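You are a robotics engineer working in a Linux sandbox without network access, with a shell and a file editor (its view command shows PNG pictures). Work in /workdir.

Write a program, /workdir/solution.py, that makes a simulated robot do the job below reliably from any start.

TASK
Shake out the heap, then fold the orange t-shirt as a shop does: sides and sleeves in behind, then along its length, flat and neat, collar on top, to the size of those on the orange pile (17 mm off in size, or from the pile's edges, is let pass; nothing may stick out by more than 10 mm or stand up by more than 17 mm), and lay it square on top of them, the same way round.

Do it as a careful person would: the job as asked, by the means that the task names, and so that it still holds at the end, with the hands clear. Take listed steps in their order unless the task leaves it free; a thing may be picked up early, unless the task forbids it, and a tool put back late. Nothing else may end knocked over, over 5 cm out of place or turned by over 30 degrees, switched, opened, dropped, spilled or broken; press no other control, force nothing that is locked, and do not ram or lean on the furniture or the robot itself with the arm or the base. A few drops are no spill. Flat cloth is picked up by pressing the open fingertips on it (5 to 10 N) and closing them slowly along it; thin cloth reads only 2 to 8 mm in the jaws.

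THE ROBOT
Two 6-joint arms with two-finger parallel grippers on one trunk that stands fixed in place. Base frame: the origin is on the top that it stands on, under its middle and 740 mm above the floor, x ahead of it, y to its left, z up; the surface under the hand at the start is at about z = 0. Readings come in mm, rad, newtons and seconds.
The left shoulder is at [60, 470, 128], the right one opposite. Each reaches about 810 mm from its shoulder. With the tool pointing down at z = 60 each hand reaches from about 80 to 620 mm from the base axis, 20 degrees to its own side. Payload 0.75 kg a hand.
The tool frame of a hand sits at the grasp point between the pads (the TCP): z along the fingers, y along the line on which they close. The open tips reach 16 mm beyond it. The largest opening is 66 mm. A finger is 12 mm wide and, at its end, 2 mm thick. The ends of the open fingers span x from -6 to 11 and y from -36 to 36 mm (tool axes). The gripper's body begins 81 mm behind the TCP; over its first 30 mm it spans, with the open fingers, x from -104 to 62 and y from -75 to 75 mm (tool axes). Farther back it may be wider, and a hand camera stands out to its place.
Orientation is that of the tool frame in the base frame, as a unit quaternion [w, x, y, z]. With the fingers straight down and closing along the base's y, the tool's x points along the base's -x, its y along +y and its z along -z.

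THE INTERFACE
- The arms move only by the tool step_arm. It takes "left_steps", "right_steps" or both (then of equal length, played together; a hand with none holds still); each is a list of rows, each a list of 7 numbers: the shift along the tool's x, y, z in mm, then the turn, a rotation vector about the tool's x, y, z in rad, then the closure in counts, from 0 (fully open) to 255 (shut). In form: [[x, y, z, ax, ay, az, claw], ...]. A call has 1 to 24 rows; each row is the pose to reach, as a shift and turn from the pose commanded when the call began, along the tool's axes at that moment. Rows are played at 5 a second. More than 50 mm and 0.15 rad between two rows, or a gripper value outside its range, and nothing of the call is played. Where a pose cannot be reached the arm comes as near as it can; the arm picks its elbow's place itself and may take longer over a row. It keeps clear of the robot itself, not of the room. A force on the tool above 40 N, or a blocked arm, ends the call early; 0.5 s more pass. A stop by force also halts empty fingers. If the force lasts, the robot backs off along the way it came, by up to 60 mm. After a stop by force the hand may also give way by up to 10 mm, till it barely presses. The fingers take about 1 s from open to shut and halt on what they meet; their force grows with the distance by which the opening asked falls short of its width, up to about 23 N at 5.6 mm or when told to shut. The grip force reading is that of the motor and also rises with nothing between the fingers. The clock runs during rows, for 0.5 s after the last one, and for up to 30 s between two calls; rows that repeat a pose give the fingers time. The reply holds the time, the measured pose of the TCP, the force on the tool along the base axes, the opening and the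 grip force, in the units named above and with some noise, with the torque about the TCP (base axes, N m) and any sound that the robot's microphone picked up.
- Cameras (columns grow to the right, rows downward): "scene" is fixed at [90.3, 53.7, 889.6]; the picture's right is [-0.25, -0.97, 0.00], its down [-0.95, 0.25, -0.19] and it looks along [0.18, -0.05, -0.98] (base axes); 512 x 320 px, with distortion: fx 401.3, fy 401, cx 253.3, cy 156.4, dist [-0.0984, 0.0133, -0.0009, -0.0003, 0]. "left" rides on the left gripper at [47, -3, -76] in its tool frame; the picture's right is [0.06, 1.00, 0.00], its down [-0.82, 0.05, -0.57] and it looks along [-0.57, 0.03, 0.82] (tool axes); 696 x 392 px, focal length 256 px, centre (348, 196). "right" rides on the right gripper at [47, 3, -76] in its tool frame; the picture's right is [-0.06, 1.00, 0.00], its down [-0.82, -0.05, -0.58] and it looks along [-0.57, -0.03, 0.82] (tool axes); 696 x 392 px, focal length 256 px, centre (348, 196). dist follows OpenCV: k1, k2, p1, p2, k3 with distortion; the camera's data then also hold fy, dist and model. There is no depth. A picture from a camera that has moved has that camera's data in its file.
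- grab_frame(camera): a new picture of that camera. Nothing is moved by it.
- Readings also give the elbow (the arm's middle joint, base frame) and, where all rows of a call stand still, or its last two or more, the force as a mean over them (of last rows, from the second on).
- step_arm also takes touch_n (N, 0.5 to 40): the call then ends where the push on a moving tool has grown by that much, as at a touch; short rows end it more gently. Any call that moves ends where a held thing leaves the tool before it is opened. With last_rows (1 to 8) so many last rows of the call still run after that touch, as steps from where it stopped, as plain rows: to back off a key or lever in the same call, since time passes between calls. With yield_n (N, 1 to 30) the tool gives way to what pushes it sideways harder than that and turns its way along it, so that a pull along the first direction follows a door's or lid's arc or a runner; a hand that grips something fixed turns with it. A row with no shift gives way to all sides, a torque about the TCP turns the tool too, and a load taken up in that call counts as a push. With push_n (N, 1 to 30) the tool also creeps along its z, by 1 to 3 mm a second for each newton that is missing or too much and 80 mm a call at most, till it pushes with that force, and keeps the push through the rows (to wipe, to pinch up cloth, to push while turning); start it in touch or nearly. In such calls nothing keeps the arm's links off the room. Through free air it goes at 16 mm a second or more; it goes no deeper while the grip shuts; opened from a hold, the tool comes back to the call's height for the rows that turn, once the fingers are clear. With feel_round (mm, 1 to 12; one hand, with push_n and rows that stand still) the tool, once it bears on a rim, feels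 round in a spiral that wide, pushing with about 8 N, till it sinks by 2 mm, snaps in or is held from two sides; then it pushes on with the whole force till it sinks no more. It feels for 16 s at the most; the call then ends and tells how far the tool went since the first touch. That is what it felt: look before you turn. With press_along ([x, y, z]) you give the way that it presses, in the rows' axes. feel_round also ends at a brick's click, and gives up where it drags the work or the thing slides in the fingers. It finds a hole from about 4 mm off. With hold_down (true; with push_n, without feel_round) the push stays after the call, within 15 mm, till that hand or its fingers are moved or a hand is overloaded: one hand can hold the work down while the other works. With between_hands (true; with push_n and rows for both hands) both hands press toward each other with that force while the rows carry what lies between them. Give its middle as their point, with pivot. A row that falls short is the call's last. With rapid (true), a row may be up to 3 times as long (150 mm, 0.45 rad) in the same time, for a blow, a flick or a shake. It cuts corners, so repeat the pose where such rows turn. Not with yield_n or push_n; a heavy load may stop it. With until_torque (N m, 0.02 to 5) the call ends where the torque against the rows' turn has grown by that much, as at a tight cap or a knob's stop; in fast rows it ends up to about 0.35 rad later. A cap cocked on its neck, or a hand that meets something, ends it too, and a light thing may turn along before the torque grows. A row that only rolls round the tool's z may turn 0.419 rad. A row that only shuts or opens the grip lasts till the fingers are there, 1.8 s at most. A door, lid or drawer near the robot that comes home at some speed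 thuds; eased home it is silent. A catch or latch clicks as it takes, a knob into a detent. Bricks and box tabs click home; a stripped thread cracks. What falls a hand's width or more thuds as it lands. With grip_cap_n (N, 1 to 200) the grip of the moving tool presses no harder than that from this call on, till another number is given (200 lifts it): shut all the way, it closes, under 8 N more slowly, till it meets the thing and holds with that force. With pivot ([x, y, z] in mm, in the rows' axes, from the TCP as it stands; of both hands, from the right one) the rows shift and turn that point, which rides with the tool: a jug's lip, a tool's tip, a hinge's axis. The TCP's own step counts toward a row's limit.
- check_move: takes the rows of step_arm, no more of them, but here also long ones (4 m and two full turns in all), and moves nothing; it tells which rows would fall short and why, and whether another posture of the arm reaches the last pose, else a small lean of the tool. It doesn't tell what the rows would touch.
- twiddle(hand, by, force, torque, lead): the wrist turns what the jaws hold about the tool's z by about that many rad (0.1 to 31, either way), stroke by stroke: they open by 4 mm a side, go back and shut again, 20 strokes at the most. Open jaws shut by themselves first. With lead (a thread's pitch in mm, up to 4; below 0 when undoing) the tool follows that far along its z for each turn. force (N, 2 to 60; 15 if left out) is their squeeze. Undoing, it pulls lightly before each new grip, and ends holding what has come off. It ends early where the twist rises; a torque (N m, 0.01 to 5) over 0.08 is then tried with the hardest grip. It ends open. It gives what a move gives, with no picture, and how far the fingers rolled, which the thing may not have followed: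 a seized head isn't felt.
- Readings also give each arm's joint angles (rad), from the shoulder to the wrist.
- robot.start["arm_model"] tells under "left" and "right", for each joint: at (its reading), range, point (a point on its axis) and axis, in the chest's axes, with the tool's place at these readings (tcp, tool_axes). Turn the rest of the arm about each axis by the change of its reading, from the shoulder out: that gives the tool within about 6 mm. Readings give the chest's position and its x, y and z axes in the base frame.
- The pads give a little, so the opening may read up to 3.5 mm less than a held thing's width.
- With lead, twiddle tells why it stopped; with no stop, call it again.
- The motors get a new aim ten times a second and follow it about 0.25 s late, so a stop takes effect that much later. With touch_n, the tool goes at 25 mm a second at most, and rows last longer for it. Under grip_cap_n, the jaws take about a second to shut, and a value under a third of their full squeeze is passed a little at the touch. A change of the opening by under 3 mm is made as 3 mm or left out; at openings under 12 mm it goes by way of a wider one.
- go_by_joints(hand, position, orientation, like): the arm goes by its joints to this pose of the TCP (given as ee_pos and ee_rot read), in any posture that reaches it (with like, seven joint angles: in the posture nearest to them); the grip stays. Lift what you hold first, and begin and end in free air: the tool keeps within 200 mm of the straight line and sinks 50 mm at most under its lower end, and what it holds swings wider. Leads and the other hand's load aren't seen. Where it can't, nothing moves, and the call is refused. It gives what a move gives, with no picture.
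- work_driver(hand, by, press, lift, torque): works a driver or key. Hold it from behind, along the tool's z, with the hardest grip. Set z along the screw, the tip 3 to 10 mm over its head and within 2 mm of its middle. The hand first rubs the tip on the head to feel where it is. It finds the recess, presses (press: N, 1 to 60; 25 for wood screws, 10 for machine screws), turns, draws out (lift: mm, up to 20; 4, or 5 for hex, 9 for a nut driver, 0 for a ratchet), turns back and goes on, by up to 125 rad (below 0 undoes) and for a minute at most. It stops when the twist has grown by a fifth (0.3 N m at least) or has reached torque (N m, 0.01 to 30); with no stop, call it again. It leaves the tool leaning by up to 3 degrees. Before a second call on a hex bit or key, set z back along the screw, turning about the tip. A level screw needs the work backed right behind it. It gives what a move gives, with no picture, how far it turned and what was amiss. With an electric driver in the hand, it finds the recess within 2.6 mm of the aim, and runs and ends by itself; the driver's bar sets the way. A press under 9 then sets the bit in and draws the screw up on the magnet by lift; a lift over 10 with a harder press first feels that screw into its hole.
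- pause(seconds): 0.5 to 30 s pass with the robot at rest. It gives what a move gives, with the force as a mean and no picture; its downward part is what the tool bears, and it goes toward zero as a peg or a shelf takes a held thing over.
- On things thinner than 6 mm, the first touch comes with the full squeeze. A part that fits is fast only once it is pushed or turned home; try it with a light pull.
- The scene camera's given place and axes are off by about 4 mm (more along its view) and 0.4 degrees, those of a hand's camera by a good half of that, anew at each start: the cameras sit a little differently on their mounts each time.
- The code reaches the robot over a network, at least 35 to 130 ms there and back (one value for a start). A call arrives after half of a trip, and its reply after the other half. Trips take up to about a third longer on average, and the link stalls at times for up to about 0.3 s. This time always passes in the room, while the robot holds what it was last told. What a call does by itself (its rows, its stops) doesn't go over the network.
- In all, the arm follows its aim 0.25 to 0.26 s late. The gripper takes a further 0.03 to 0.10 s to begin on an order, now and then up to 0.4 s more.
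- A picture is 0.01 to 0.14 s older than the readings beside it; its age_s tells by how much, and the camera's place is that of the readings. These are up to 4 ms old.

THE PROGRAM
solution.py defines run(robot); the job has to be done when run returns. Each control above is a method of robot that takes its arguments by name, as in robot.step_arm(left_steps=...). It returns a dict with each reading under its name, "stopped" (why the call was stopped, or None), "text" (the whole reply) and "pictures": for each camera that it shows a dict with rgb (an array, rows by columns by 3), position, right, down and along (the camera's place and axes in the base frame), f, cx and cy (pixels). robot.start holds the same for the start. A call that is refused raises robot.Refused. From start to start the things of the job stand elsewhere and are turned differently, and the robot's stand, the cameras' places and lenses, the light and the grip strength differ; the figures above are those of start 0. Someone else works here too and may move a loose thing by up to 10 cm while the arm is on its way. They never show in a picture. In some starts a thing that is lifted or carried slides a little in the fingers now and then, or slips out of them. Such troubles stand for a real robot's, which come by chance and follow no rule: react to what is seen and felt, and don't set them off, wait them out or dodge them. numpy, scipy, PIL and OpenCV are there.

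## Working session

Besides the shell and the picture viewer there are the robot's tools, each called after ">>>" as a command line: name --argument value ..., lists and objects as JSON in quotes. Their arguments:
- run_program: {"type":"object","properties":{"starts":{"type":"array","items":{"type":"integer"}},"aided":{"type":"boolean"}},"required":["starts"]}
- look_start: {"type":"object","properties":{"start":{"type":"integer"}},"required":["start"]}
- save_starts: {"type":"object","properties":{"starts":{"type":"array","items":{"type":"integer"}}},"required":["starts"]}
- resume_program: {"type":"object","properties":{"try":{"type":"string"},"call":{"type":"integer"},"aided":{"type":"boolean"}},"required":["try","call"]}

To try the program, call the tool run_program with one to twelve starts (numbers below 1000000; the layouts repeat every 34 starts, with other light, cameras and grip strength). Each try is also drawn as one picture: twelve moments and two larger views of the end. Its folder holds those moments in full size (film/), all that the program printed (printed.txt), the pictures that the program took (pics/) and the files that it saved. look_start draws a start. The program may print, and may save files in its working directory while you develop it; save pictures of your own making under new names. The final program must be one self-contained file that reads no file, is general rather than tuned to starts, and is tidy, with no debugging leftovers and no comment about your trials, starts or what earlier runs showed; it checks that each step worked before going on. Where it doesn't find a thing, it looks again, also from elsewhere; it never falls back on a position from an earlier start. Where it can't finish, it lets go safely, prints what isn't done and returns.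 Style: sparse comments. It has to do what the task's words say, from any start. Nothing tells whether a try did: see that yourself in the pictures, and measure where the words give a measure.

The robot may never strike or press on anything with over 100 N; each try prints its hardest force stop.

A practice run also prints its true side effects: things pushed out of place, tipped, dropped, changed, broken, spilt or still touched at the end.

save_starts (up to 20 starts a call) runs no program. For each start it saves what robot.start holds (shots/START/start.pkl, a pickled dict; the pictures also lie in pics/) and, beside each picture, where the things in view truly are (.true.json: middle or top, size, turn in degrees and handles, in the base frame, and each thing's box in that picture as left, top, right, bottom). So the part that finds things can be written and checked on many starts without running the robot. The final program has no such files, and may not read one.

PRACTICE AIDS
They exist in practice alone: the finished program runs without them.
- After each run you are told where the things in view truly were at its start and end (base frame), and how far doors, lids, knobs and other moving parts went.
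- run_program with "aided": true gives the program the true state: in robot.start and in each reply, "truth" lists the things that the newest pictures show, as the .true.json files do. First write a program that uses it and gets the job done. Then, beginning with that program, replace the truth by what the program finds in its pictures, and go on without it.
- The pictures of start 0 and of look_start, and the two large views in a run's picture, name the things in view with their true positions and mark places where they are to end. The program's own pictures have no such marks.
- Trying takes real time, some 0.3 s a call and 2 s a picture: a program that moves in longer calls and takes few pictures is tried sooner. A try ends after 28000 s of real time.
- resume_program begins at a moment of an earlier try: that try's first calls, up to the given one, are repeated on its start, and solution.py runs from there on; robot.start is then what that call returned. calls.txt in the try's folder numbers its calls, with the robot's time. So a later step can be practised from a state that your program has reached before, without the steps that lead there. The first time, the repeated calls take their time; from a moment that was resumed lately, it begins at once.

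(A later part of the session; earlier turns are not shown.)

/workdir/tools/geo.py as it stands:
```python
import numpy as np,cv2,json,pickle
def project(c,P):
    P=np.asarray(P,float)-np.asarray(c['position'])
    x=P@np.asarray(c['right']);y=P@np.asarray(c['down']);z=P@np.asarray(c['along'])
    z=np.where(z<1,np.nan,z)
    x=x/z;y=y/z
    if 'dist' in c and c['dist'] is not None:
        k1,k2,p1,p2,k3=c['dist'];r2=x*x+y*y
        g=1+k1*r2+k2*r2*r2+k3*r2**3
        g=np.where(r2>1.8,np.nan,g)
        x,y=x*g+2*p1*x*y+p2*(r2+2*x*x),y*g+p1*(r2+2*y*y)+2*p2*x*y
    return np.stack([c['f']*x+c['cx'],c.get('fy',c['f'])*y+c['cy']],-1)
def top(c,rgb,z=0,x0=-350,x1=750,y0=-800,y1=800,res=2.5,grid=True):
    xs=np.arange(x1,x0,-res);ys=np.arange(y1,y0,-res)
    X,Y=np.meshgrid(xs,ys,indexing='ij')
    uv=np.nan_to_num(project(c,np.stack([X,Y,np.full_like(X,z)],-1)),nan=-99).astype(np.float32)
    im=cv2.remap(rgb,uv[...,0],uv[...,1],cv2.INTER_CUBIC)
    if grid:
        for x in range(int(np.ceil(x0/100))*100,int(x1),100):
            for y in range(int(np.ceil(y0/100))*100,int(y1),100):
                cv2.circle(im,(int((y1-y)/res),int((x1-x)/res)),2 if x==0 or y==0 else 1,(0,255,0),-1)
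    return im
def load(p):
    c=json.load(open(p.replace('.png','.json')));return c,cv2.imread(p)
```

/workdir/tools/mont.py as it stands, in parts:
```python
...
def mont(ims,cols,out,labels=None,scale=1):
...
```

```bash
cd /workdir; cat src/vision.py src/grip.py
```

```text
class View:
    """One picture read as a map of the table: +1 on orange cloth, -1 off it, 0 where hidden."""

    def __init__(self, cam, z=4.0):
        self.cam, self.z = cam, z
        rgb = cv2.GaussianBlur(cam["rgb"].astype(np.float32), (0, 0), 0.7) + 3
        warm = np.log(rgb[..., 0] / rgb[..., 2])
        bright = rgb.max(-1)
        lit = bright > 0.45 * np.percentile(bright, 85)
        plain = lit & (warm < 0.5)
        grey = np.median(warm[plain]) if plain.sum() > 500 else 0.1
        self.score = np.clip((warm - grey - 0.45) / 0.25, -1, 1)
        robot = ((bright < 0.36 * np.percentile(bright, 85)) & (self.score < 0.5)).astype(np.uint8)
        robot = cv2.morphologyEx(robot, cv2.MORPH_OPEN, np.ones((3, 3)))
        self.score[cv2.dilate(robot, np.ones((5, 5))) > 0] = 0
        self.rgb, self.grey = rgb, grey

    def at(self, P):
        P = np.asarray(P, float)
        uv = project(self.cam, np.concatenate([P, np.full(P.shape[:-1] + (1,), self.z)], -1)).astype(np.float32)
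        uv = uv.reshape(-1, P.shape[-2] if P.ndim > 1 else 1, 2)
        return cv2.remap(self.score, uv, None, cv2.INTER_LINEAR).reshape(P.shape[:-1])

    def rim(self, inside, out, far=120):
        """Where the cloth ends on the way from `inside` along `out`; None if that is not seen."""
        t = np.arange(0, far, 1.0)
        s = self.at(inside + t[:, None] * out)
        off = np.flatnonzero(np.convolve(s < -0.3, np.ones(6), "valid") == 6)
        on = np.flatnonzero(s[:off[0]] > 0.2) if len(off) else []
        if not len(on) or off[0] - on[-1] > 8:
            return None
        return inside + (on[-1] + off[0]) / 2 * out

    def edge(self, inside, out, half, far=120):
        """A straight piece of outline as (point, outward normal, scatter), sought across +-half."""
        along = left_of(out)
        found = [self.rim(inside + s * along, out, far) for s in np.linspace(-half, half, 21)]
        found = np.array([p - inside for p in found if p is not None]).reshape(-1, 2)
        if len(found) < 8:
            return None
        s, d = found @ along, found @ out
        i, j = np.triu_indices(len(s), 3)
        slope = np.median((d[j] - d[i]) / (s[j] - s[i]))
        level = np.median(d - slope * s)
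        return inside + level * out, unit(out - slope * along), np.percentile(abs(d - slope * s - level), 80)


def patch(centre, radius, res=2.0, turn=0.0):
    k = np.arange(-radius, radius + res / 2, res)
    u = heading(turn)
    return centre + k[:, None, None] * u + k[None, :, None] * left_of(u)


def shift_between(wide, close, centre, guess, reach=34, radius=70):
    """How far from its place in `wide` the outline round `centre` lies in `close`."""
    known = wide.at(patch(centre, radius))
    d2 = ((patch(centre, radius) - centre) ** 2).sum(-1)
    known = (known * np.exp(-d2 / (2 * 36.0**2))).astype(np.float32)
    shifts = patch(vec(0, 0), reach)
    best = None
    for turn in (0, -0.05, 0.05, -0.1, 0.1):
        seen = close.at(patch(centre + guess, radius + reach, turn=turn))
        fit = cv2.matchTemplate(seen, known, cv2.TM_CCORR) - cv2.matchTemplate(abs(seen), abs(known), cv2.TM_CCORR)
        fit = fit / abs(known).sum() - 2e-5 * (shifts**2).sum(-1) - 0.6 * turn**2
        k = np.unravel_index(fit.argmax(), fit.shape)
        if best is None or fit[k] > best[0]:
            best = fit[k], guess + shifts[k][0] * heading(turn) + shifts[k][1] * left_of(heading(turn))
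    return best[1], -best[0]


def turned(v, angle):
    return heading(angle_of(v) + angle) * np.linalg.norm(v)


def grip_axes(inward, facing, lean, pitch=0.0):
    """Jaws closing along `inward`, the fingers leaning that way; facing is +1 or -1."""
    return swung(tool(angle_of(inward) - facing * math.pi / 2, pitch), inward, lean)


def scoop_pose(hand, low_tip, inward, facing, lean, width):
    """Open jaws with the outer fingertip on the table at `low_tip`; gives (margin, pose)."""
    options = []
    for skew in (0, -0.12, 0.12, -0.24, 0.24):
        for pitch in np.arange(-0.7, 0.71, 0.1):
            R = grip_axes(turned(inward, skew), facing, lean, pitch)
            pose = Pose(xyz(low_tip, 0) + facing * width / 2 * R[:, 1] - TIP * R[:, 2], R, counts(width))
            s = min(slack(hand, pose.p + (*(25 * inward), -15), R), slack(hand, pose.p + (0, 0, 45), R))
            options.append((min(s, 22) - 30 * abs(skew) - 14 * abs(pitch), pose))
    return max(options, key=lambda o: o[0])


def tip_now(A, hand):
    return A.pos(hand) + TIP * A.rot(hand)[:, 2]


def descend(A, poses, height=30, over=100):
    A.go({h: aim(h, P.tip + (0, 0, over), P.R, P.grip) for h, P in poses.items()},
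         {h: P.but(by=(0, 0, height + 20)) for h, P in poses.items()},
         {h: P.but(by=(0, 0, height)) for h, P in poses.items()})
    for h in poses:
        log("    resync", h, round(A.pos(h)[2] - 3 - A.cmd[h].p[2]))
        A.cmd[h].p[2] = A.pos(h)[2] - 3


def press_and_shut(A, poses, shifts=None, force=5, rows=7):
    """Presses the open fingertips down at these poses and shuts them slowly along the table."""
    options = {"push_n": force}
    if len(poses) == 1:
        options["press_along"] = [float(v) for v in -A.cmd[next(iter(poses))].R[2]]
    above = {}
    for h, P in poses.items():
        up = vec(0, 0, 1) if len(poses) == 1 else P.R[:, 2] / P.R[2, 2]
        above[h] = P.but(by=13 * up + xyz(np.clip(A.cmd[h].p - A.pos(h), -6, 6), 0))
    legs = [{**above, "n": 2}, {**above, "n": 6}]
    for k in range(1, rows + 3):
        t = min(k / rows, 1)
        legs.append({h: P.but(by=t * (shifts or {}).get(h, 0) + 0.8 * (-1) ** k * P.R[:, 0], grip=P.grip + t * (SHUT - P.grip))
                     for h, P in above.items()})
    if not A.go(*legs, **options):
        A.go({**{h: A.cmd[h].but(grip=SHUT, by=(0, 0, -6)) for h in poses}, "n": 2})


def rise(A, hands, height):
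    A.go({h: aim(h, xyz(A.cmd[h].tip, height), A.cmd[h].R, A.cmd[h].grip, 8) for h in hands})
    return [h for h in hands if A.opening(h) < 1.2]


def release(A, outward, width=26, back=32):
    """Opens the jaws, the lower finger staying where it is, and draws them out level."""
    opened = {}
    for h, d in outward.items():
        y = A.cmd[h].R[:, 1]
        opened[h] = A.cmd[h].but(grip=counts(width), by=xyz(3 * d, 0) + 0.4 * width * y[2] * y)
    clear = {h: opened[h].but(by=(*(back * d), 10)) for h, d in outward.items()}
    A.go({**opened, "n": 2}, {**clear, "n": 2},
         {h: aim(h, clear[h].tip + (*(15 * d), 90), clear[h].R, clear[h].grip) for h, d in outward.items()})


def settle(A, tips, tries=1):
    """Brings the measured fingertips to these places."""
    for _ in range(tries):
        A.go({**{h: A.cmd[h].but(by=np.clip(p - tip_now(A, h), -30, 30)) for h, p in tips.items()}, "n": 2})
```

```bash
cd /workdir; cat src/exp7.py
```

```text
PARK = {"left": Pose((330, 640, 260), tool(-0.3), OPEN), "right": Pose((330, -440, 260), tool(0.3), OPEN)}
PILE = [vec(36, -200), heading(-0.05)]
X, Y = vec(1, 0), vec(0, 1)
OFFSET = {h: vec(0, 0) for h in HANDS}


def shirt(A):
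    t = [t for t in A.now["truth"] if t["name"] == "orange t-shirt"]
    if not t:
        t = [t for t in A.robot.grab_frame(camera="scene")["truth"] if t["name"] == "orange t-shirt"]
    return np.array(t[0]["own_corners"] + [t[0]["neck"]], float)


def snap(A, tag, *cams, z=4.0):
    log("==", tag)
    view = View(A.picture("scene"), z)
    for cam in cams:
        A.picture(cam)
    for t in A.now["truth"]:
        if t["name"].startswith("folded") and t["centre"][2] > 30:
            PILE[:] = np.array(t["centre"][:2]), heading(math.radians(t["yaw"]) + math.pi / 2)
    return view


def locate(A, h, wide, p, n, edges):
    close = View(A.picture(h), wide.z)
    if h not in edges:
        OFFSET[h], misfit = shift_between(wide, close, p, OFFSET[h])
    q = edges.get(h, p + OFFSET[h])
    e = close.edge(q + 22 * n, -n, 8, 60)
    log("    align", h, np.round(q - p), "rim", e and round((e[0] - q) @ n, 1))
    return e[0] if e and abs((e[0] - q) @ n) < (30 if h in edges else 6) else q


def edge_pose(h, edge, n, facing, lean, width, pitch, out):
    if pitch is None:
        m, P = scoop_pose(h, edge - out * n, n, facing, lean, width)
        if m < 0:
            log("no reach scoop", h, round(m))
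        return P
    R = grip_axes(n, facing, lean, pitch)
    return Pose(xyz(edge - out * n, 0) + facing * width / 2 * R[:, 1] - TIP * R[:, 2], R, counts(width))


def scoop(A, wide, sites, kinds, lift=30, pitch=None):
    """sites: hand -> (edge point, inward, facing). Gives the edge points in the arm's own frame."""
    todo, edges = list(sites), {}
    for k, (lean, width, out, advance) in enumerate(kinds):
        def poses():
            return {h: edge_pose(h, edges.get(h, sites[h][0] + OFFSET[h]), *sites[h][1:], lean, width, pitch, out) for h in todo}
        descend(A, poses(), 24, 90 if k == 0 else 50)
        for h in todo:
            edges[h] = locate(A, h, wide, *sites[h][:2], edges)
        press_and_shut(A, poses(), {h: xyz(advance * sites[h][1], -width / 2 * math.sin(lean)) for h in todo})
        for h in todo:
            GRIP[h] = tip_now(A, h)[:2]
        missed = rise(A, todo, lift)
        for h in todo:
            A.picture(h)
            log("SCOOP", h, kinds[k], "op", A.opening(h), "in", round((GRIP[h] - edges[h]) @ sites[h][1]), "side", round((GRIP[h] - edges[h]) @ left_of(sites[h][1])))
        todo = missed
        if not todo:
            return edges
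    return None


GRIP = {}
EDGE = [(0.15, 44, 10, 0), (0.3, 50, 8, 4), (0.0, 56, 8, 0)]


def pinch(A, wide, sites, width, lift=40):
    edges, todo = {}, list(sites)
    for k in range(3):
        def poses():
            return {h: aim_flat(h, edges.get(h, sites[h][0] + OFFSET[h]) + (15 + 4 * k) * sites[h][1], angle_of(sites[h][1]), width, 0.1, 0.2) for h in todo}
        descend(A, poses(), 24, 80)
        for h in todo:
            edges[h] = locate(A, h, wide, *sites[h][:2], edges)
        press_and_shut(A, poses(), force=5 + 2 * k)
        missed = rise(A, todo, lift)
        for h in todo:
            A.picture(h)
            log("PINCH", h, width, "op", A.opening(h))
        todo = missed
        if not todo:
            return edges


def stretch(A, limit=415):
    for _ in range(6):
        u = unit((tip_now(A, "left") - tip_now(A, "right"))[:2])
        gap = np.linalg.norm((tip_now(A, "left") - tip_now(A, "right"))[:2])
        pull = (np.array(A.now["right_force"][:2]) - np.array(A.now["left_force"][:2])) @ u / 2
        log("    stretch", round(gap), round(np.linalg.norm((A.cmd["left"].tip - A.cmd["right"].tip)[:2])), round(pull, 1))
        if (pull > 4.5 and _) or gap > limit:
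            break
        k = 10 if gap < 365 else 5
        A.go({"left": A.cmd["left"].but(by=(*(k * u), 0)), "right": A.cmd["right"].but(by=(*(-k * u), 0))})
    return np.linalg.norm((A.cmd["left"].tip - A.cmd["right"].tip)[:2])


def outline(view, centre, radius, res=1.5):
    m = (view.at(patch(centre, radius, res)) > 0).astype(np.uint8)
    m = cv2.morphologyEx(m, cv2.MORPH_OPEN, np.ones((3, 3)))
    found = [c[:, 0, ::-1] * res - radius + centre for c in cv2.findContours(m, cv2.RETR_EXTERNAL, cv2.CHAIN_APPROX_NONE)[0]]
    return max(found, key=lambda c: cv2.pointPolygonTest(c.astype(np.float32), tuple(map(float, centre)), True))


def meet(a, b):
    return np.linalg.solve(np.array([a[1], b[1]]), [a[0] @ a[1], b[0] @ b[1]])


def overhead(A, h, p, z=300):
    A.go({h: aim(h, xyz(p, z), tool(0, -0.3), OPEN)})
    A.picture(h)


def run(robot):
    A = Arms(robot)
    sid = start_id(robot)
    k = [60, 94, 128, 162, 196, 230, 264, 298, 332, 366, 400, 434].index(sid)
    width = [45, 56][k % 2]
    short = [18, 30, 42][k % 3]
    stack_kind = [(0.3, 62, 8, 0), (0.55, 62, 8, 6), (0.75, 62, 8, 12), (0.55, 66, 8, 22)][k % 4]
    end_lean = [0.75, 0.5][(k // 2) % 2]
    lay_run = [1.0, 1.3, 0.75][(k // 4) % 3]
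    log(sid, "width", width, "short", short, "stack", stack_kind, "end lean", end_lean, "lay", lay_run)
    truth = robot.start["truth"][0]
    c = np.array(truth["centre"][:2])
    th = angle_of(np.array(truth["neck"][:2]) - c)
    M = np.array([heading(th), heading(th + math.pi / 2)]).T
    P = {"right": aim_flat("right", c + M @ vec(78, -78), th + 2.4, 45, 0.3, 0.3),
         "left": aim_flat("left", c + M @ vec(-78, 70), th - 0.3, 45, 0.3, 0.3)}
    descend(A, P, 28, 150)
    for h in HANDS:
        A.picture(h)
    press_and_shut(A, P, rows=5)
    if rise(A, HANDS, 70):
        return log("missed cuffs")
    u = heading(0.35)

    def pair(c, sep, z, lean=0.0):
        return {h: aim(h, xyz(c + s * sep / 2 * left_of(u), z), swung(tool(0.35 - s * 1.5, 0.6), -u, lean))
                for h, s in (("left", 1), ("right", -1))}
    hem = vec(215, -47)
    top = pair(vec(300, 20), 460, 410)
    A.go(pair(vec(290, 130), 300, 260), pair(vec(300, 60), 380, 400), top)
    down = {h: top[h].but(by=(0, 0, -70)) for h in HANDS}
    A.go(down, top, down, top, top, step=140, turn=0.4, rapid=True)
    z1 = 160
    reach = math.sqrt(295**2 - z1**2)
    A.go(pair(hem - 15 * u, 460, 350), pair(hem - 5 * u, 460, 315), pair(hem + 0.55 * reach * u, 460, 0.4 * 300 + 0.6 * z1),
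         pair(hem + reach * u, 460, z1))
    A.go({"right": A.cmd["right"].but(grip=OPEN, by=(0, -3, 3))}, {"right": aim("right", vec(380, -250, 240), tool(0.6), OPEN)})
    wide = snap(A, "S1 dropped")
    K = shirt(A)[:, :2]
    v = unit(K[1] - K[0])
    e = wide.edge(K[0] + 45 * v + 30 * left_of(v), -left_of(v), 30, 70)
    n = -e[1]
    side = wide.rim(e[0] + 14 * n, left_of(n), 90)
    p = side - 14 * n - 16 * left_of(n)
    A.go({"right": aim("right", vec(230, 0, 200), grip_axes(n, 1, 0.2), OPEN)})
    if not scoop(A, wide, {"right": (p, n, 1)}, EDGE, 40):
        return log("missed H")

    def hang(xh, yh, zh, xs, zs, lean=0.0, pitch=0.3, D=312):
        dy = math.sqrt(D**2 - (zs - zh)**2 - (xs - xh)**2)
        return {"right": aim("right", vec(xh, yh, zh), swung(grip_axes(Y, 1, 0.5 + pitch), X, lean), SHUT, 30),
                "left": aim("left", vec(xs, yh + dy, zs), swung(tool(-math.pi / 2, pitch), X, lean), SHUT, 30)}
    tilt, lay_tilt = 0.55, 0.1
    zh = 505
    top = hang(340, -90, zh, 340, zh + 312 * math.sin(0.27 - tilt), 0, 0.5)
    A.go(hang(260, -45, 220, 380, 260, D=295), top)
    legs = [{h: top[h].but(by=(s * 50, 0, -10)) for h in HANDS} for s in (-1, 1, -1, 1)] + [top]
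    down = {h: top[h].but(by=(0, 0, -90)) for h in HANDS}
    A.go(*legs, down, top, down, top, top, step=140, turn=0.4, rapid=True)
    x0, cx, dz = 590, 320, 312 * math.sin(0.27 - lay_tilt)
    z0 = 425 + 150 * lay_tilt
    legs = [hang(x0, -45, z0, x0, z0 + dz, 0.5)]
    for t in np.linspace(0.1, 1, 7):
        s = t ** 0.85
        legs.append(hang(x0 + (cx - 143 - x0) * s, -45, (z0 - 20) * (1 - t) + 14, x0 + (cx - 235 - x0) * s,
                         (z0 - 20 + dz) * (1 - t) + 14, 0.5 * (1 - t), 0.3 * (1 - t), 312 - 8 * t))
    A.go(*legs)
    release(A, {"right": -Y, "left": unit(vec(-0.5, 1))})
    A.go(PARK)
    wide = snap(A, "flat")

    K = shirt(A)[:, :2]
    v = unit(K[1] - K[0])
    far = wide.edge(K[1] + 110 * left_of(v) - 40 * v, v, 85, 90)
    v, u = far[1], left_of(far[1])
    C = outline(wide, far[0] - 100 * v + 80 * u, 330)
    s, t = (C - far[0]) @ v, (C - far[0]) @ u
    N = C[np.argmax(np.where((s > -135) & (s < -30), t + 0.02 * s, -1e9))]
    seam = lambda r: C[np.argmin(np.where(((C - N) @ v > 0) & (t > 150), abs(np.linalg.norm(C - N, axis=1) - r), 1e9))]
    n = -left_of(turned(unit(seam(85) - seam(15)), 0.36))
    a = wide.rim(far[0] - 63 * v, -u, 200)
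    log("N", N.round(), "from side", round((far[0] - N) @ v), "n", n.round(2), "a", a.round())
    if not pinch(A, wide, {"right": (a, u, 1), "left": (seam(38), n, -1)}, width):
        return log("missed line 1")
    D = stretch(A)
    xc, WIDTH = 330, 183

    def line(x, y, z, sw):
        return {"right": aim("right", vec(x, y, z), swung(tool(math.pi / 2, 0.3), X, sw)),
                "left": aim("left", vec(x, y + D, z), swung(tool(-math.pi / 2, 0.3), X, sw))}
    top = line(400, -95, 400, 0)
    A.go(top)
    down = {h: top[h].but(by=(0, 0, -70)) for h in HANDS}
    A.go(down, top, down, top, top, step=140, turn=0.4, rapid=True)
    if min(A.opening(h) for h in HANDS) < 1.2:
        return log("slipped")
    x1, y1 = xc - WIDTH / 2, -70
    A.go(line(570, y1, 370, 0.3), line(575, y1, 335, 0.3),
         *[line(575 + (x1 + 15 - 575) * t ** 0.85, y1, 320 * (1 - t) + 26, 0.3 + 0.2 * t) for t in np.linspace(0.1, 1, 6)])
    settle(A, {h: xyz(A.cmd[h].tip[:2] - 15 * X, 9) for h in HANDS})
    snap(A, "laid over", "left", "right")
    release(A, {"right": -Y, "left": Y}, 34)
    A.go(PARK)
    wide = snap(A, "fold 1")

    near = wide.edge(vec(x1 + 60, y1 + 190), -X, 160, 130)
    v = -near[1]
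    u = left_of(v)
    C = outline(wide, near[0] + 140 * v, 330)
    S = C[np.argmax((C - near[0]) @ v)]
    hem = wide.edge(near[0] + 200 * v - 100 * u, -u, 30, 170)
    far = wide.edge(hem[0] + 60 * u, v, 45, 120)
    H = meet(hem, far) + 17 * u
    log("fold edge", near, "S", round((S - near[0]) @ v), "H", round((H - near[0]) @ v))
    got = scoop(A, wide, {"right": (H, -v, 1), "left": (S - 2 * v, -v, -1)}, EDGE, 25)
    if not got:
        return log("missed side 2")
    travel = {"right": 2 * ((H - near[0]) @ v - WIDTH) - 18, "left": 2 * ((S - near[0]) @ v - WIDTH) - short}
    start = {h: A.cmd[h].tip for h in HANDS}
    ends = {h: GRIP[h] + ((got[h] - GRIP[h]) @ v - travel[h]) * v for h in HANDS}
    legs = []
    for a in np.linspace(0.13, 0.93, 7) * math.pi:
        leg = {}
        for h, f in (("right", 1), ("left", -1)):
            r = np.linalg.norm(ends[h] - GRIP[h]) / 2
            z = 16 + 10 * a / math.pi + 0.8 * (r - 10) * math.sin(a)
            leg[h] = aim(h, xyz(GRIP[h] + (ends[h] - GRIP[h]) * (1 - math.cos(a)) / 2, z), grip_axes(-v, f, 0.15 - 0.7 * a / math.pi, 0.1))
        legs.append(leg)
    A.go(*legs)
    settle(A, {"right": xyz(ends["right"], 12), "left": xyz(ends["left"], 22)})
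    snap(A, "flap over", "left", "right")
    release(A, {h: -v for h in HANDS}, 32, 30)
    A.go(PARK)
    wide = snap(A, "fold 2", z=8)

    mid = near[0] + WIDTH / 2 * v
    for at in (-150, 0, 150):
        a, b = wide.edge(mid + at * u, v, 30, 150), wide.edge(mid + at * u, -v, 30, 150)
        log("strip width", at, a and b and round((a[0] - b[0]) @ v))
    far, near = wide.edge(mid, v, 150, 150), wide.edge(mid, -v, 150, 150)
    v = unit(far[1] - near[1])
    u = left_of(v)
    mid = (far[0] + near[0]) / 2
    hem = wide.edge(mid - 100 * u, -u, 70, 200)
    C = outline(wide, mid, 300)
    length = ((C - hem[0]) @ u).max()
    log("strip length", round(length))
    corners = {"right": meet(hem, wide.edge(hem[0] + 45 * u, v, 30, 150)) - 19 * v,
               "left": meet(hem, wide.edge(hem[0] + 45 * u, -v, 30, 150)) + 19 * v}
    corners = {h: wide.rim(p + 30 * u, -u, 70) for h, p in corners.items()}
    wide.z = 6
    facing = {"right": 1, "left": -1}
    A.go({h: aim(h, xyz(corners[h] + 40 * facing[h] * v + (0, -60 * facing[h]), 190), grip_axes(u, facing[h], 0.1, -0.3), OPEN) for h in HANDS})
    got = scoop(A, wide, {h: (corners[h], u, facing[h]) for h in HANDS}, [(0.1, 48, 9, 0), (0.2, 54, 8, 4), (0.0, 58, 8, 0)], 30, -0.3)
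    if not got:
        return log("missed hem")
    base = {h: GRIP[h] + ((got[h] - GRIP[h]) @ u) * u + 3 * facing[h] * v for h in HANDS}

    def hem_at(s, z, lean):
        return {h: aim(h, xyz(base[h] + s * u, z), grip_axes(u, facing[h], lean, -0.3), SHUT, 12) for h in HANDS}
    A.go(hem_at(-20, 110, 0.2), hem_at(-80, 180, 0.2), hem_at(-95, 150, 0.2))
    seen = snap(A, "dragged", "left", "right", z=8)
    tops = [seen.rim(hem[0] + 190 * u + s * v, u, 260) for s in range(-70, 71, 5)]
    tops = [(p - hem[0]) @ u for p in tops if p is not None]
    collar = max(tops) if len(tops) > 12 else length - 170
    log("collar moved", round(collar - length), len(tops))
    end = collar - (2 * 229 - length + 20) - 18
    fold = collar - 215
    r = end - fold
    A.go(hem_at(fold - 70, 160, 0.1), *[hem_at(fold + r * math.sin(a), 34 + (r - 12) * math.cos(a), -0.5 * math.sin(a)) for a in (0, 0.35, 0.7, 1.05, 1.35)])
    settle(A, {h: xyz(base[h] + end * u, 30) for h in HANDS})
    snap(A, "hem over", "left", "right", z=15)
    release(A, {h: u for h in HANDS}, 34, 26)
    A.go({h: aim(h, A.cmd[h].tip + (*(60 * facing[h] * v - 120 * facing[h] * Y), 90), A.cmd[h].R, OPEN) for h in HANDS}, PARK)
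    wide = snap(A, "stack", z=15)
    mid = hem[0] + (collar - 115) * u
    if k % 2:
        overhead(A, "left", mid - 30 * X)
        A.go({"left": PARK["left"]})

    pile, d = PILE
    corner = pile - 114.5 * d - 94.5 * left_of(d)
    A.go({"right": aim("right", xyz(pile, 220), grip_axes(d, -1, end_lean), OPEN)},
         {"right": aim("right", xyz(corner + 20 * left_of(d), 110), grip_axes(d, -1, end_lean), OPEN)},
         {"right": aim("right", xyz(corner + 20 * left_of(d), 85), grip_axes(d, -1, end_lean), OPEN)})
    close = View(A.picture("right"), 42)
    a, b = close.edge(corner + 45 * d + 45 * left_of(d), -d, 20, 100), close.edge(corner + 45 * d + 45 * left_of(d), -left_of(d), 20, 100)
    off = meet(a, b) - corner if a and b else vec(0, 0)
    log("pile", pile, d, "off", off.round(), a, b)
    A.go({"right": aim("right", xyz(pile - 30 * d, 200), grip_axes(d, -1, 0.2), OPEN)})
    A.picture("right")

    fold = wide.edge(mid, -u, 60, 190)
    far, near = wide.edge(fold[0] + 100 * u, v, 70, 150), wide.edge(fold[0] + 100 * u, -v, 70, 150)
    v = unit(far[1] - near[1])
    u = left_of(v)
    C = outline(wide, mid, 200)
    log("stack", round((far[0] - near[0]) @ v), round(((C - fold[0]) @ u).max()))
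    p = meet(fold, ((far[0] + near[0]) / 2, v))
    c = meet(fold, far)
    lean = stack_kind[0]
    A.go({"right": aim("right", xyz(c - 10 * u - 10 * v, 150), grip_axes(u, 1, lean), OPEN)}, {"right": aim("right", xyz(c - 10 * u - 10 * v, 60), grip_axes(u, 1, lean), OPEN)})
    OFFSET["right"], _ = shift_between(wide, View(A.picture("right"), 15), c, OFFSET["right"])
    log("    corner offset", OFFSET["right"].round())
    got = scoop(A, wide, {"right": (p, u, 1)}, [stack_kind, (0.55, 66, 8, 6), (0.2, 66, 8, 0)], 45)
    if not got:
        return log("missed stack")
    held = (GRIP["right"] - got["right"]) @ u
    side = (GRIP["right"] - got["right"]) @ left_of(u)
    g = GRIP["right"]
    A.go({"right": aim("right", xyz(g + 45 * u, 140), grip_axes(u, 1, 0.5 * lean))},
         {"right": aim("right", xyz(g + 130 * u, 235), grip_axes(u, 1, 0))},
         {"right": aim("right", xyz(g + 150 * u, 300), grip_axes(u, 1, 0))})
    snap(A, "stack hung")
    hang_len = 229 - held
    end = pile + off - (114.5 - held) * d - side * left_of(d)
    s0 = hang_len + 10 + 60 * (lay_run - 1)

    def over(s, z, lean):
        return {"right": aim("right", xyz(end + s * d, z), grip_axes(d, -1, lean))}
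    A.go(over(s0, 310, 0), {**over(s0, 62 + hang_len, 0), "n": 2})
    A.picture("left")
    A.go(*[over(s0 * (1 - t ** (0.8 / lay_run)), 70 + (hang_len - 8) * (1 - t), end_lean * t) for t in np.linspace(0.12, 0.96, 8)])
    settle(A, {"right": xyz(end, 62)})
    snap(A, "on pile", "right", z=60)
    release(A, {"right": -d}, 40, max(held, 10) + 20)
    A.go({"right": aim("right", xyz(pile - 20 * d, 300), tool(math.pi / 2, -0.3), OPEN)})
    A.picture("right")
    A.go({"right": aim("right", xyz(pile + 40 * d, 300), tool(math.pi / 2, -0.3), OPEN)})
    A.picture("right")
    A.go(PARK)
    snap(A, "end")
```

```bash
cd /workdir; cat tools/grid.py; cat tools/lib.py; cat tools/fake2.py; cat /tmp/dry7.py; ls runs/013_start196; cat runs/013_start196/printed.txt | tail -30
```

```text
import sys,glob; sys.path.insert(0,'/workdir/tools')
from geo import *; from mont import mont
# grid.py 'runs/012_*' 'tag,tag' x0 x1 y0 y1 res cols : the tagged scene pictures of many runs
ds=sorted([d for g in sys.argv[1].split(',') for d in glob.glob(g)],key=lambda d:int(d.split('start')[-1])); want=sys.argv[2].split(','); a=[float(v) for v in sys.argv[3:]]
ims=[];lab=[]
for d in ds:
    L=open(d+'/log.txt').read().split('\n');tags=['start'];tops=['']
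    for i,l in enumerate(L):
        if l.startswith('=='):
            tags.append(l[3:].strip());tops.append(([x.split('top ')[-1] for x in L[:i] if ' top ' in x] or [''])[-1])
    fs=sorted(glob.glob(d+'/pics/*_scene.png'))
    for t in want:
        t,_,n=t.partition('#');ks=[k for k,x in enumerate(tags) if x==t]
        if len(ks)>int(n or 0):
            k=ks[int(n or 0)];c,im=load(fs[k]); ims.append(top(c,im,a[6] if len(a)>6 else 0,*a[:5])); lab.append(d.split('start')[-1]+' '+t+' '+tops[k])
mont(ims,int(a[5]),'/workdir/view/a.png',lab)
import sys,glob,json,numpy as np,cv2,types
sys.path.insert(0,'/workdir/tools')
from mont import mont
def build(*names):
    S=types.ModuleType('S'); exec(''.join(open(f'/workdir/src/{n}.py').read() for n in names),S.__dict__); S.log=lambda *a:None; return S
def cam(p):
    c=json.load(open(p.replace('.png','.json')))
    for k in ('position','right','down','along'): c[k]=np.array(c[k],float)
    c['rgb']=cv2.imread(p)[...,::-1].copy(); return c
# kinematic stand-in with drawn pictures, to catch crashes and unreachable poses before a real try
import sys,pickle,json,numpy as np,importlib.util,os,cv2
from scipy.spatial.transform import Rotation as Ro
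CAM={'left':([47,-3,-76],[.06,1,0],[-.82,.05,-.57],[-.57,.03,.82]),'right':([47,3,-76],[-.06,1,0],[-.82,-.05,-.58],[-.57,-.03,.82])}
class Fake:
    class Refused(Exception):pass
    def __init__(s,n,S):
        s.S=S;s.start=pickle.load(open(f'/workdir/shots/{n}/start.pkl','rb'))
        s.start['truth']=json.load(open(f'/workdir/shots/{n}/pics/000_scene.true.json'))['things']
        s.r=dict(s.start);s.t=0;s.polys=None;s.path=[]
        s.c={}
        for h in('left','right'):
            w,x,y,z=s.r[h+'_ee_rot'];s.c[h]=(np.array(s.r[h+'_ee_pos']),Ro.from_quat([x,y,z,w]).as_matrix())
    def step_arm(s,left_steps=None,right_steps=None,**o):
        r=dict(s.r);r['text']='';n=0;both={}
        for h,st in(('left',left_steps),('right',right_steps)):
            if not st:continue
            n=len(st);assert n<=24
            p,R=s.c[h];pp,pR=p,R;k=3 if o.get('rapid') else 1;bad=0;both[h]=[]
            for row in st:
                q=p+R@row[:3];Q=R@Ro.from_rotvec(row[3:6]).as_matrix()
                assert np.linalg.norm(q-pp)<=50*k and Ro.from_matrix(pR.T@Q).magnitude()<=.15*k and 0<=row[6]<=255
                bad=min(bad,s.S.slack(h,q,Q));both[h].append((q,Q))
                pp,pR=q,Q
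            if 'push_n' in o:
                way=Q@o.get('press_along',np.array([0,0,1.]));q=q+way*(16*-Q[2,2]-9-q[2])/way[2]
            if bad<0:r['text']+=f'SLACK {h} {bad:.0f}\n'
            s.c[h]=(q,Q);w=max(3,66*(1-row[6]/255));low=q[2]+16*Q[2,2]-w/2*abs(Q[2,1])+3
            x,y,z,ww=Ro.from_matrix(Q).as_quat();r[h+'_ee_pos']=np.round(q+[0,0,3-min(low,0)],1).tolist();r[h+'_ee_rot']=[ww,x,y,z];r[h+'_opening']=round(w,1)
            r[h+'_force']=[0,0,3.5-min(low,0)]
        for k in range(n): s.path.append({h:both[h][k] if h in both else s.c[h] for h in s.c})
        s.t+=n*.2+.6;r['time']=s.t;r['text']=r['text'].strip() or 'time';s.r=r;return r
    def pause(s,seconds):
        s.t+=seconds;return s.r
    def grab_frame(s,camera):
        s.t+=.12;c=dict(s.start['pictures'][camera])
        if camera!='scene':
            Q=s.c[camera][1];o,a,b,d=map(np.array,CAM[camera]);c.update(position=np.array(s.r[camera+'_ee_pos'])+Q@o,right=Q@a,down=Q@b,along=Q@d)
        if s.polys is not None:
            H,W=c['rgb'].shape[:2];uv=np.stack(np.meshgrid(np.arange(W),np.arange(H)),-1)
            P=s.S.on_plane(c,uv,3)[:,:2].reshape(H,W,2).astype(np.float32)+1000
            m=np.zeros((2000,2000,3),np.uint8);m[:]=(140,138,128)
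            for poly,col in s.polys: cv2.fillPoly(m,[np.round(poly+1000).astype(np.int32)],col)
            c['rgb']=cv2.remap(m,np.clip(P,0,1999),None,cv2.INTER_LINEAR)
        return {'pictures':{camera:c},'truth':s.start['truth']}
def load():
    os.makedirs('/tmp/fk',exist_ok=True);os.chdir('/tmp/fk')
    sp=importlib.util.spec_from_file_location('S','/workdir/solution.py');S=importlib.util.module_from_spec(sp);sp.loader.exec_module(S);return S
def report(n,f):
    T=open('log.txt').read().split('\n');t='';out=[]
    for l in T:
        if l.startswith('=='):t=l[3:]
        if 'SLACK' in l or 'no reach' in l or 'missed' in l or 'unseen' in l: out.append((t,l.strip()))
    print(n,round(f.t),out)
import sys,numpy as np
sys.path.insert(0,'/workdir/tools');import fake2
S=fake2.load()
half=np.array([(154,0),(152,250),(185,235),(232,305),(150,385),(60,430),(0,415)],float)
def sh(o,a,lo=-999,hi=999,l0=0):
    P=np.r_[half,half[::-1]*[-1,1]];P[:,0]=P[:,0].clip(lo,hi);P[:,1]=P[:,1].clip(l0,999);u=S.heading(a);v=-S.left_of(u)
    K=np.array([(-154,0),(154,0),(232,305),(-232,305),(0,405)],float)
    f=lambda Q:np.array(o)+Q[:,:1]*v+Q[:,1:]*u
    return f(P),np.c_[f(K),np.zeros(5)]
ST={"S1 dropped":sh((300,-25),.7),"flat":sh((315,-55),1.6),"fold 1":sh((330,-80),1.57,lo=-92),"fold 2":sh((330,-80),1.57,-92,92),"dragged":sh((330,-255),1.57,-92,92,150),"stack":sh((330,-255),1.57,-92,92,201)}
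snap=S.snap;cur=[None]
pile=np.array([36,-200])+np.array([(-114,-94),(114,-94),(114,94),(-114,94)])
def sn(A,tag,*c,**k):
    if tag in ST:cur[0]=ST[tag][1];A.robot.polys=[(ST[tag][0],(190,110,55)),(pile,(190,110,55))]
    return snap(A,tag,*c,**k)
S.snap=sn;S.shirt=lambda A:cur[0]
for n in sys.argv[1:]:
    open('log.txt','w').close();f=fake2.Fake(int(n),S);S.run(f);fake2.report(n,f)
calls.txt
data.jsonl
film
film.png
log.txt
pics
printed.txt
solution.py
```

```bash
cd /workdir; python tools/grid.py 'runs/013_*' 'end' -130 200 -370 -30 1 4 55; ls view
```

```text
a.png
b.png
c.png
```

View /workdir/view/a.png

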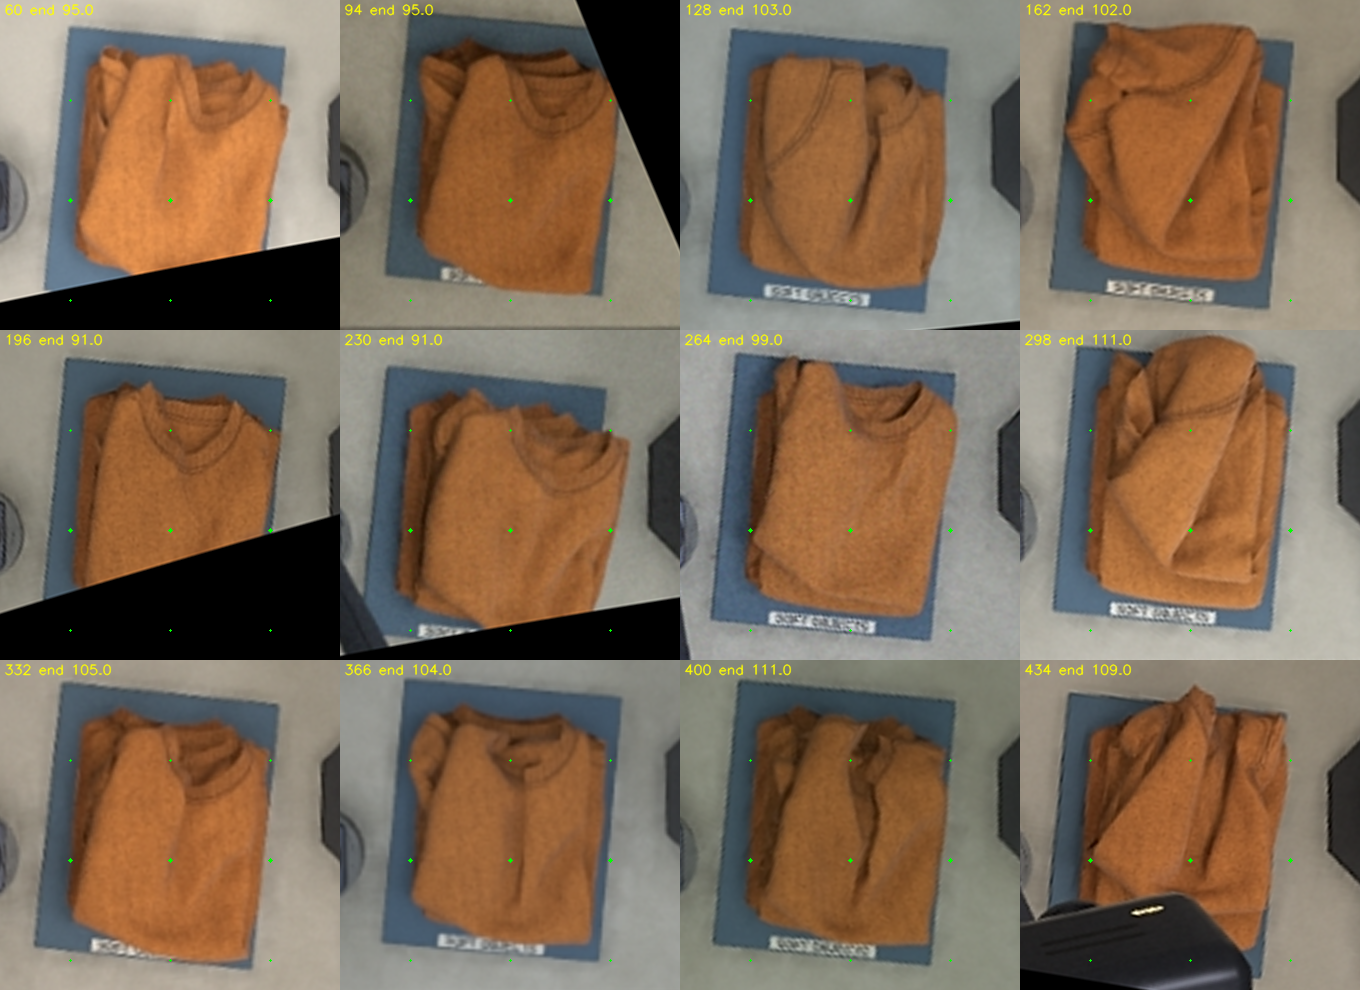

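View /workdir/runs/013_start196/film.png

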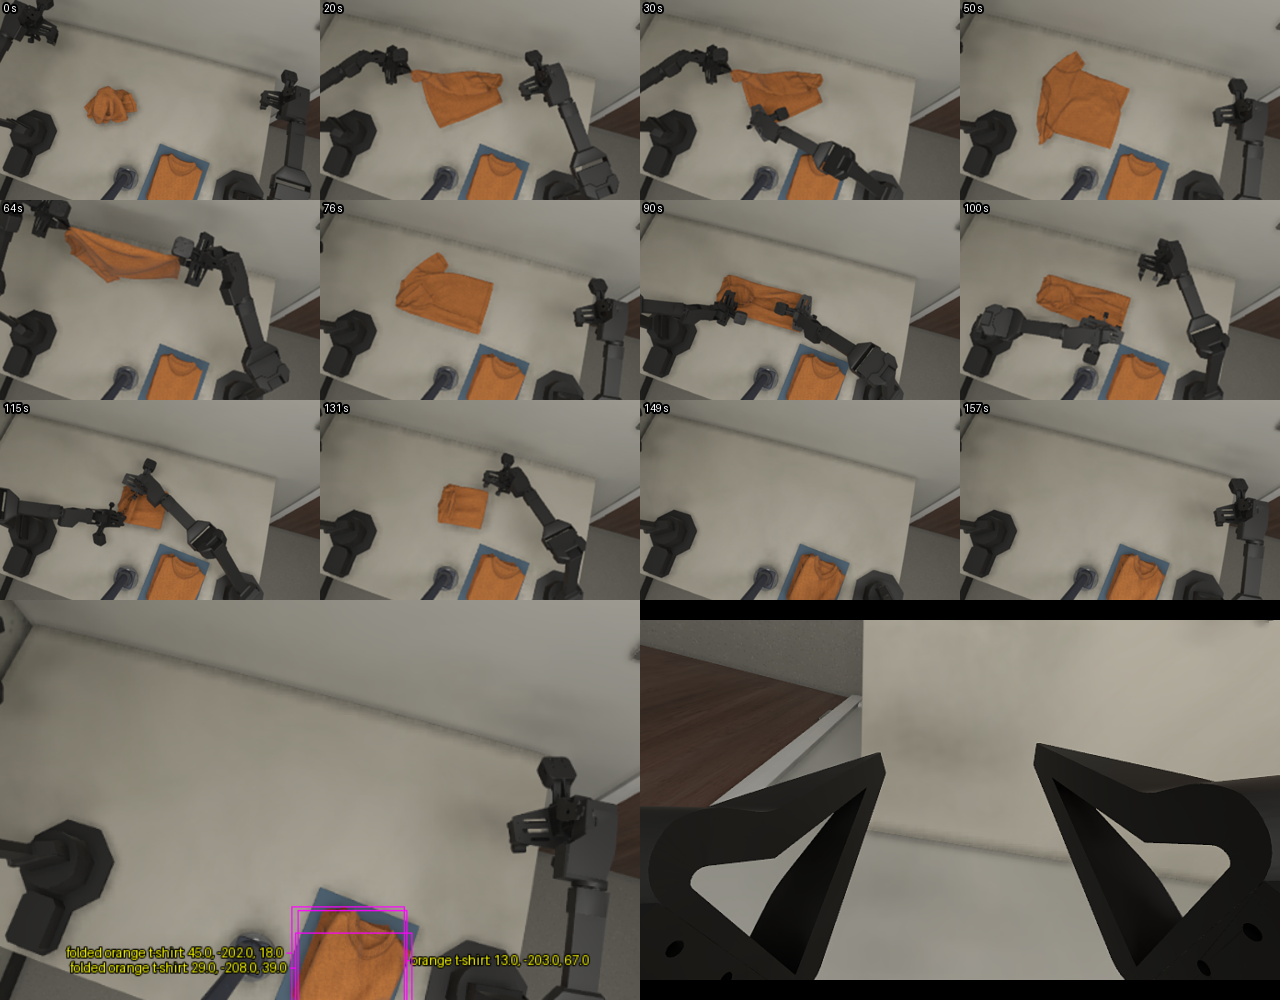

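```bash
cd /workdir; cat tools/geo.py tools/mont.py; cat > /tmp/lay.py <<'E'
import sys,json; sys.path.insert(0,'/workdir/tools')
from geo import *; from mont import mont
ims=[];lab=[]
for n in map(int,sys.argv[1:]):
    c,im=load(f'/workdir/shots/{n}/pics/000_scene.png')
    ims.append(top(c,im,0,-200,800,-650,650,4)); lab.append(str(n))
mont(ims,5,'/workdir/view/a.png',lab)
E
python - <<'E'
import json,numpy as np
for n in range(34):
    T=json.load(open(f'/workdir/shots/{n}/pics/000_scene.true.json'))['things']
    h=[t for t in T if t['name']=='orange t-shirt']; p=[t for t in T if t['name'].startswith('folded')]
    c=json.load(open(f'/workdir/shots/{n}/pics/000_scene.json'))
    print(n,'heap',h and np.round(h[0]['centre'][:2]),'pile',[(np.round(t['centre']).astype(int).tolist(),round(t['yaw'])) for t in p],[t['name'] for t in T if 't-shirt' not in t['name']],'cam',np.round(c['position']))
E
python /tmp/lay.py 0 2 3 4 8 9 10 11 14 16 17 18 19 23 24 25 26 27 29 31
```

```text
import numpy as np,cv2,json,pickle
def project(c,P):
    P=np.asarray(P,float)-np.asarray(c['position'])
    x=P@np.asarray(c['right']);y=P@np.asarray(c['down']);z=P@np.asarray(c['along'])
    z=np.where(z<1,np.nan,z)
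    x=x/z;y=y/z
    if 'dist' in c and c['dist'] is not None:
        k1,k2,p1,p2,k3=c['dist'];r2=x*x+y*y
        g=1+k1*r2+k2*r2*r2+k3*r2**3
        g=np.where(r2>1.8,np.nan,g)
        x,y=x*g+2*p1*x*y+p2*(r2+2*x*x),y*g+p1*(r2+2*y*y)+2*p2*x*y
    return np.stack([c['f']*x+c['cx'],c.get('fy',c['f'])*y+c['cy']],-1)
def top(c,rgb,z=0,x0=-350,x1=750,y0=-800,y1=800,res=2.5,grid=True):
    xs=np.arange(x1,x0,-res);ys=np.arange(y1,y0,-res)
    X,Y=np.meshgrid(xs,ys,indexing='ij')
    uv=np.nan_to_num(project(c,np.stack([X,Y,np.full_like(X,z)],-1)),nan=-99).astype(np.float32)
    im=cv2.remap(rgb,uv[...,0],uv[...,1],cv2.INTER_CUBIC)
    if grid:
        for x in range(int(np.ceil(x0/100))*100,int(x1),100):
            for y in range(int(np.ceil(y0/100))*100,int(y1),100):
                cv2.circle(im,(int((y1-y)/res),int((x1-x)/res)),2 if x==0 or y==0 else 1,(0,255,0),-1)
    return im
def load(p):
    c=json.load(open(p.replace('.png','.json')));return c,cv2.imread(p)
import cv2,numpy as np,sys
def mont(ims,cols,out,labels=None,scale=1):
    ims=[cv2.resize(i,None,fx=scale,fy=scale,interpolation=cv2.INTER_AREA if scale<1 else cv2.INTER_CUBIC) if scale!=1 else i.copy() for i in ims]
    h=max(i.shape[0] for i in ims);w=max(i.shape[1] for i in ims)
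    rows=(len(ims)+cols-1)//cols
    M=np.zeros((rows*h,cols*w,3),np.uint8)
    for k,i in enumerate(ims):
        if labels: cv2.putText(i,str(labels[k]),(4,14),0,0.45,(0,255,255),1,cv2.LINE_AA)
        M[k//cols*h:k//cols*h+i.shape[0],k%cols*w:k%cols*w+i.shape[1]]=i
    cv2.imwrite(out,M)
if __name__=='__main__':
    out=sys.argv[1];cols=int(sys.argv[2]);sc=float(sys.argv[3]);fs=sys.argv[4:]
    mont([cv2.imread(f) for f in fs],cols,out,['/'.join(f.split('/')[-3:]).replace('pics/','') for f in fs],sc)
0 heap [296.  54.] pile [([99, -257, 39], -95), ([109, -259, 18], -98)] ['shirt board'] cam [ 90.  54. 890.]
1 heap [114.  34.] pile [([345, 298, 39], 71), ([335, 295, 18], 69)] ['shirt board'] cam [ 1.000e+00 -9.600e+01  1.469e+03]
2 heap [260. 128.] pile [] [] cam [ 114.  -49. 1088.]
3 heap [389.  28.] pile [([150, -202, 39], -83), ([162, -193, 18], -85)] ['shirt board'] cam [ 25.  84. 843.]
4 heap [225.  64.] pile [([-7, -217, 39], -73), ([2, -206, 18], -75)] [] cam [  35. -121.  886.]
5 heap [167. -41.] pile [([341, 236, 39], 116), ([334, 231, 18], 113)] ['shirt board'] cam [ 21.  34. 939.]
6 heap [151.  83.] pile [([314, 333, 39], 85), ([304, 335, 18], 82)] ['shirt board'] cam [-101. -100.  876.]
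7 heap [  65. -168.] pile [([315, 154, 39], 83), ([305, 157, 18], 81)] ['shirt board'] cam [  57.   27. 1137.]
8 heap [235.   5.] pile [] [] cam [ 94.  70. 978.]
9 heap [351. 128.] pile [([78, -217, 39], -91), ([88, -215, 18], -94)] ['shirt board'] cam [ -0.  84. 838.]
10 heap [407.  89.] pile [([120, -252, 39], -94), ([130, -253, 18], -96)] ['shirt board'] cam [  7.  -6. 829.]
11 heap [365.  75.] pile [([181, -209, 39], -94), ([191, -210, 18], -97)] ['shirt board'] cam [ 63.  44. 848.]
12 heap [171. -88.] pile [([321, 254, 39], 95), ([309, 246, 18], 93)] ['shirt board'] cam [ 132.   -4. 1132.]
13 heap [189. -71.] pile [([324, 267, 39], 101), ([313, 255, 18], 99)] ['shirt board'] cam [ 21.   2. 935.]
14 heap [393.  85.] pile [([190, -245, 39], -82), ([202, -235, 18], -85)] ['shirt board'] cam [305.  62. 882.]
15 heap [  56. -200.] pile [([252, 191, 39], 107), ([242, 180, 18], 104)] ['shirt board'] cam [-146.    4. 1085.]
16 heap [344.  26.] pile [([89, -270, 39], -96)] [] cam [-57. -54. 944.]
17 heap [349.  67.] pile [([164, -238, 39], -116), ([173, -233, 18], -118)] ['shirt board'] cam [ 77. -99. 836.]
18 heap [197.  24.] pile [([-3, -210, 39], -84), ([9, -201, 18], -86)] ['shirt board'] cam [ 30. 138. 920.]
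19 heap [263. 126.] pile [([6, -219, 39], -81), ([17, -208, 18], -84)] ['shirt board'] cam [-11. -29. 867.]
20 heap [176.  81.] pile [([351, 309, 39], 92), ([341, 304, 18], 89)] ['shirt board'] cam [  14.  -26. 1097.]
21 heap [126.  95.] pile [([309, 376, 39], 110), ([301, 367, 18], 108)] ['shirt board'] cam [  36. -144. 1098.]
22 heap [ 110. -161.] pile [([331, 136, 39], 77), ([322, 137, 18], 74)] ['shirt board'] cam [  -8.  128. 1095.]
23 heap [233.  14.] pile [] [] cam [ 10. 258. 881.]
24 heap [156.  54.] pile [] [] cam [   0.  -55. 1186.]
25 heap [206.  87.] pile [] [] cam [  93. -174.  875.]
26 heap [283. 175.] pile [] [] cam [-151.  238. 1348.]
27 heap [205.  22.] pile [] [] cam [ -19. -108.  886.]
28 heap [ 91. 105.] pile [([351, 392, 39], 96), ([339, 384, 18], 93)] ['shirt board'] cam [-42. 103. 966.]
29 heap [234. 143.] pile [([46, -238, 39], -82), ([58, -227, 18], -84)] ['shirt board'] cam [ 66. 142. 900.]
30 heap [166.  14.] pile [([327, 384, 39], 89), ([317, 382, 18], 86)] ['shirt board'] cam [-42. -29. 951.]
31 heap [377.  81.] pile [([199, -219, 39], -71), ([207, -209, 18], -74)] ['shirt board'] cam [172. 133. 868.]
32 heap [  81. -203.] pile [([351, 156, 39], 65), ([342, 152, 18], 63)] ['shirt board'] cam [ -33.    6. 1101.]
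33 heap [199.  62.] pile [([-23, -249, 39], -87), ([-12, -244, 18], -89)] [] cam [-22. 208. 897.]
```

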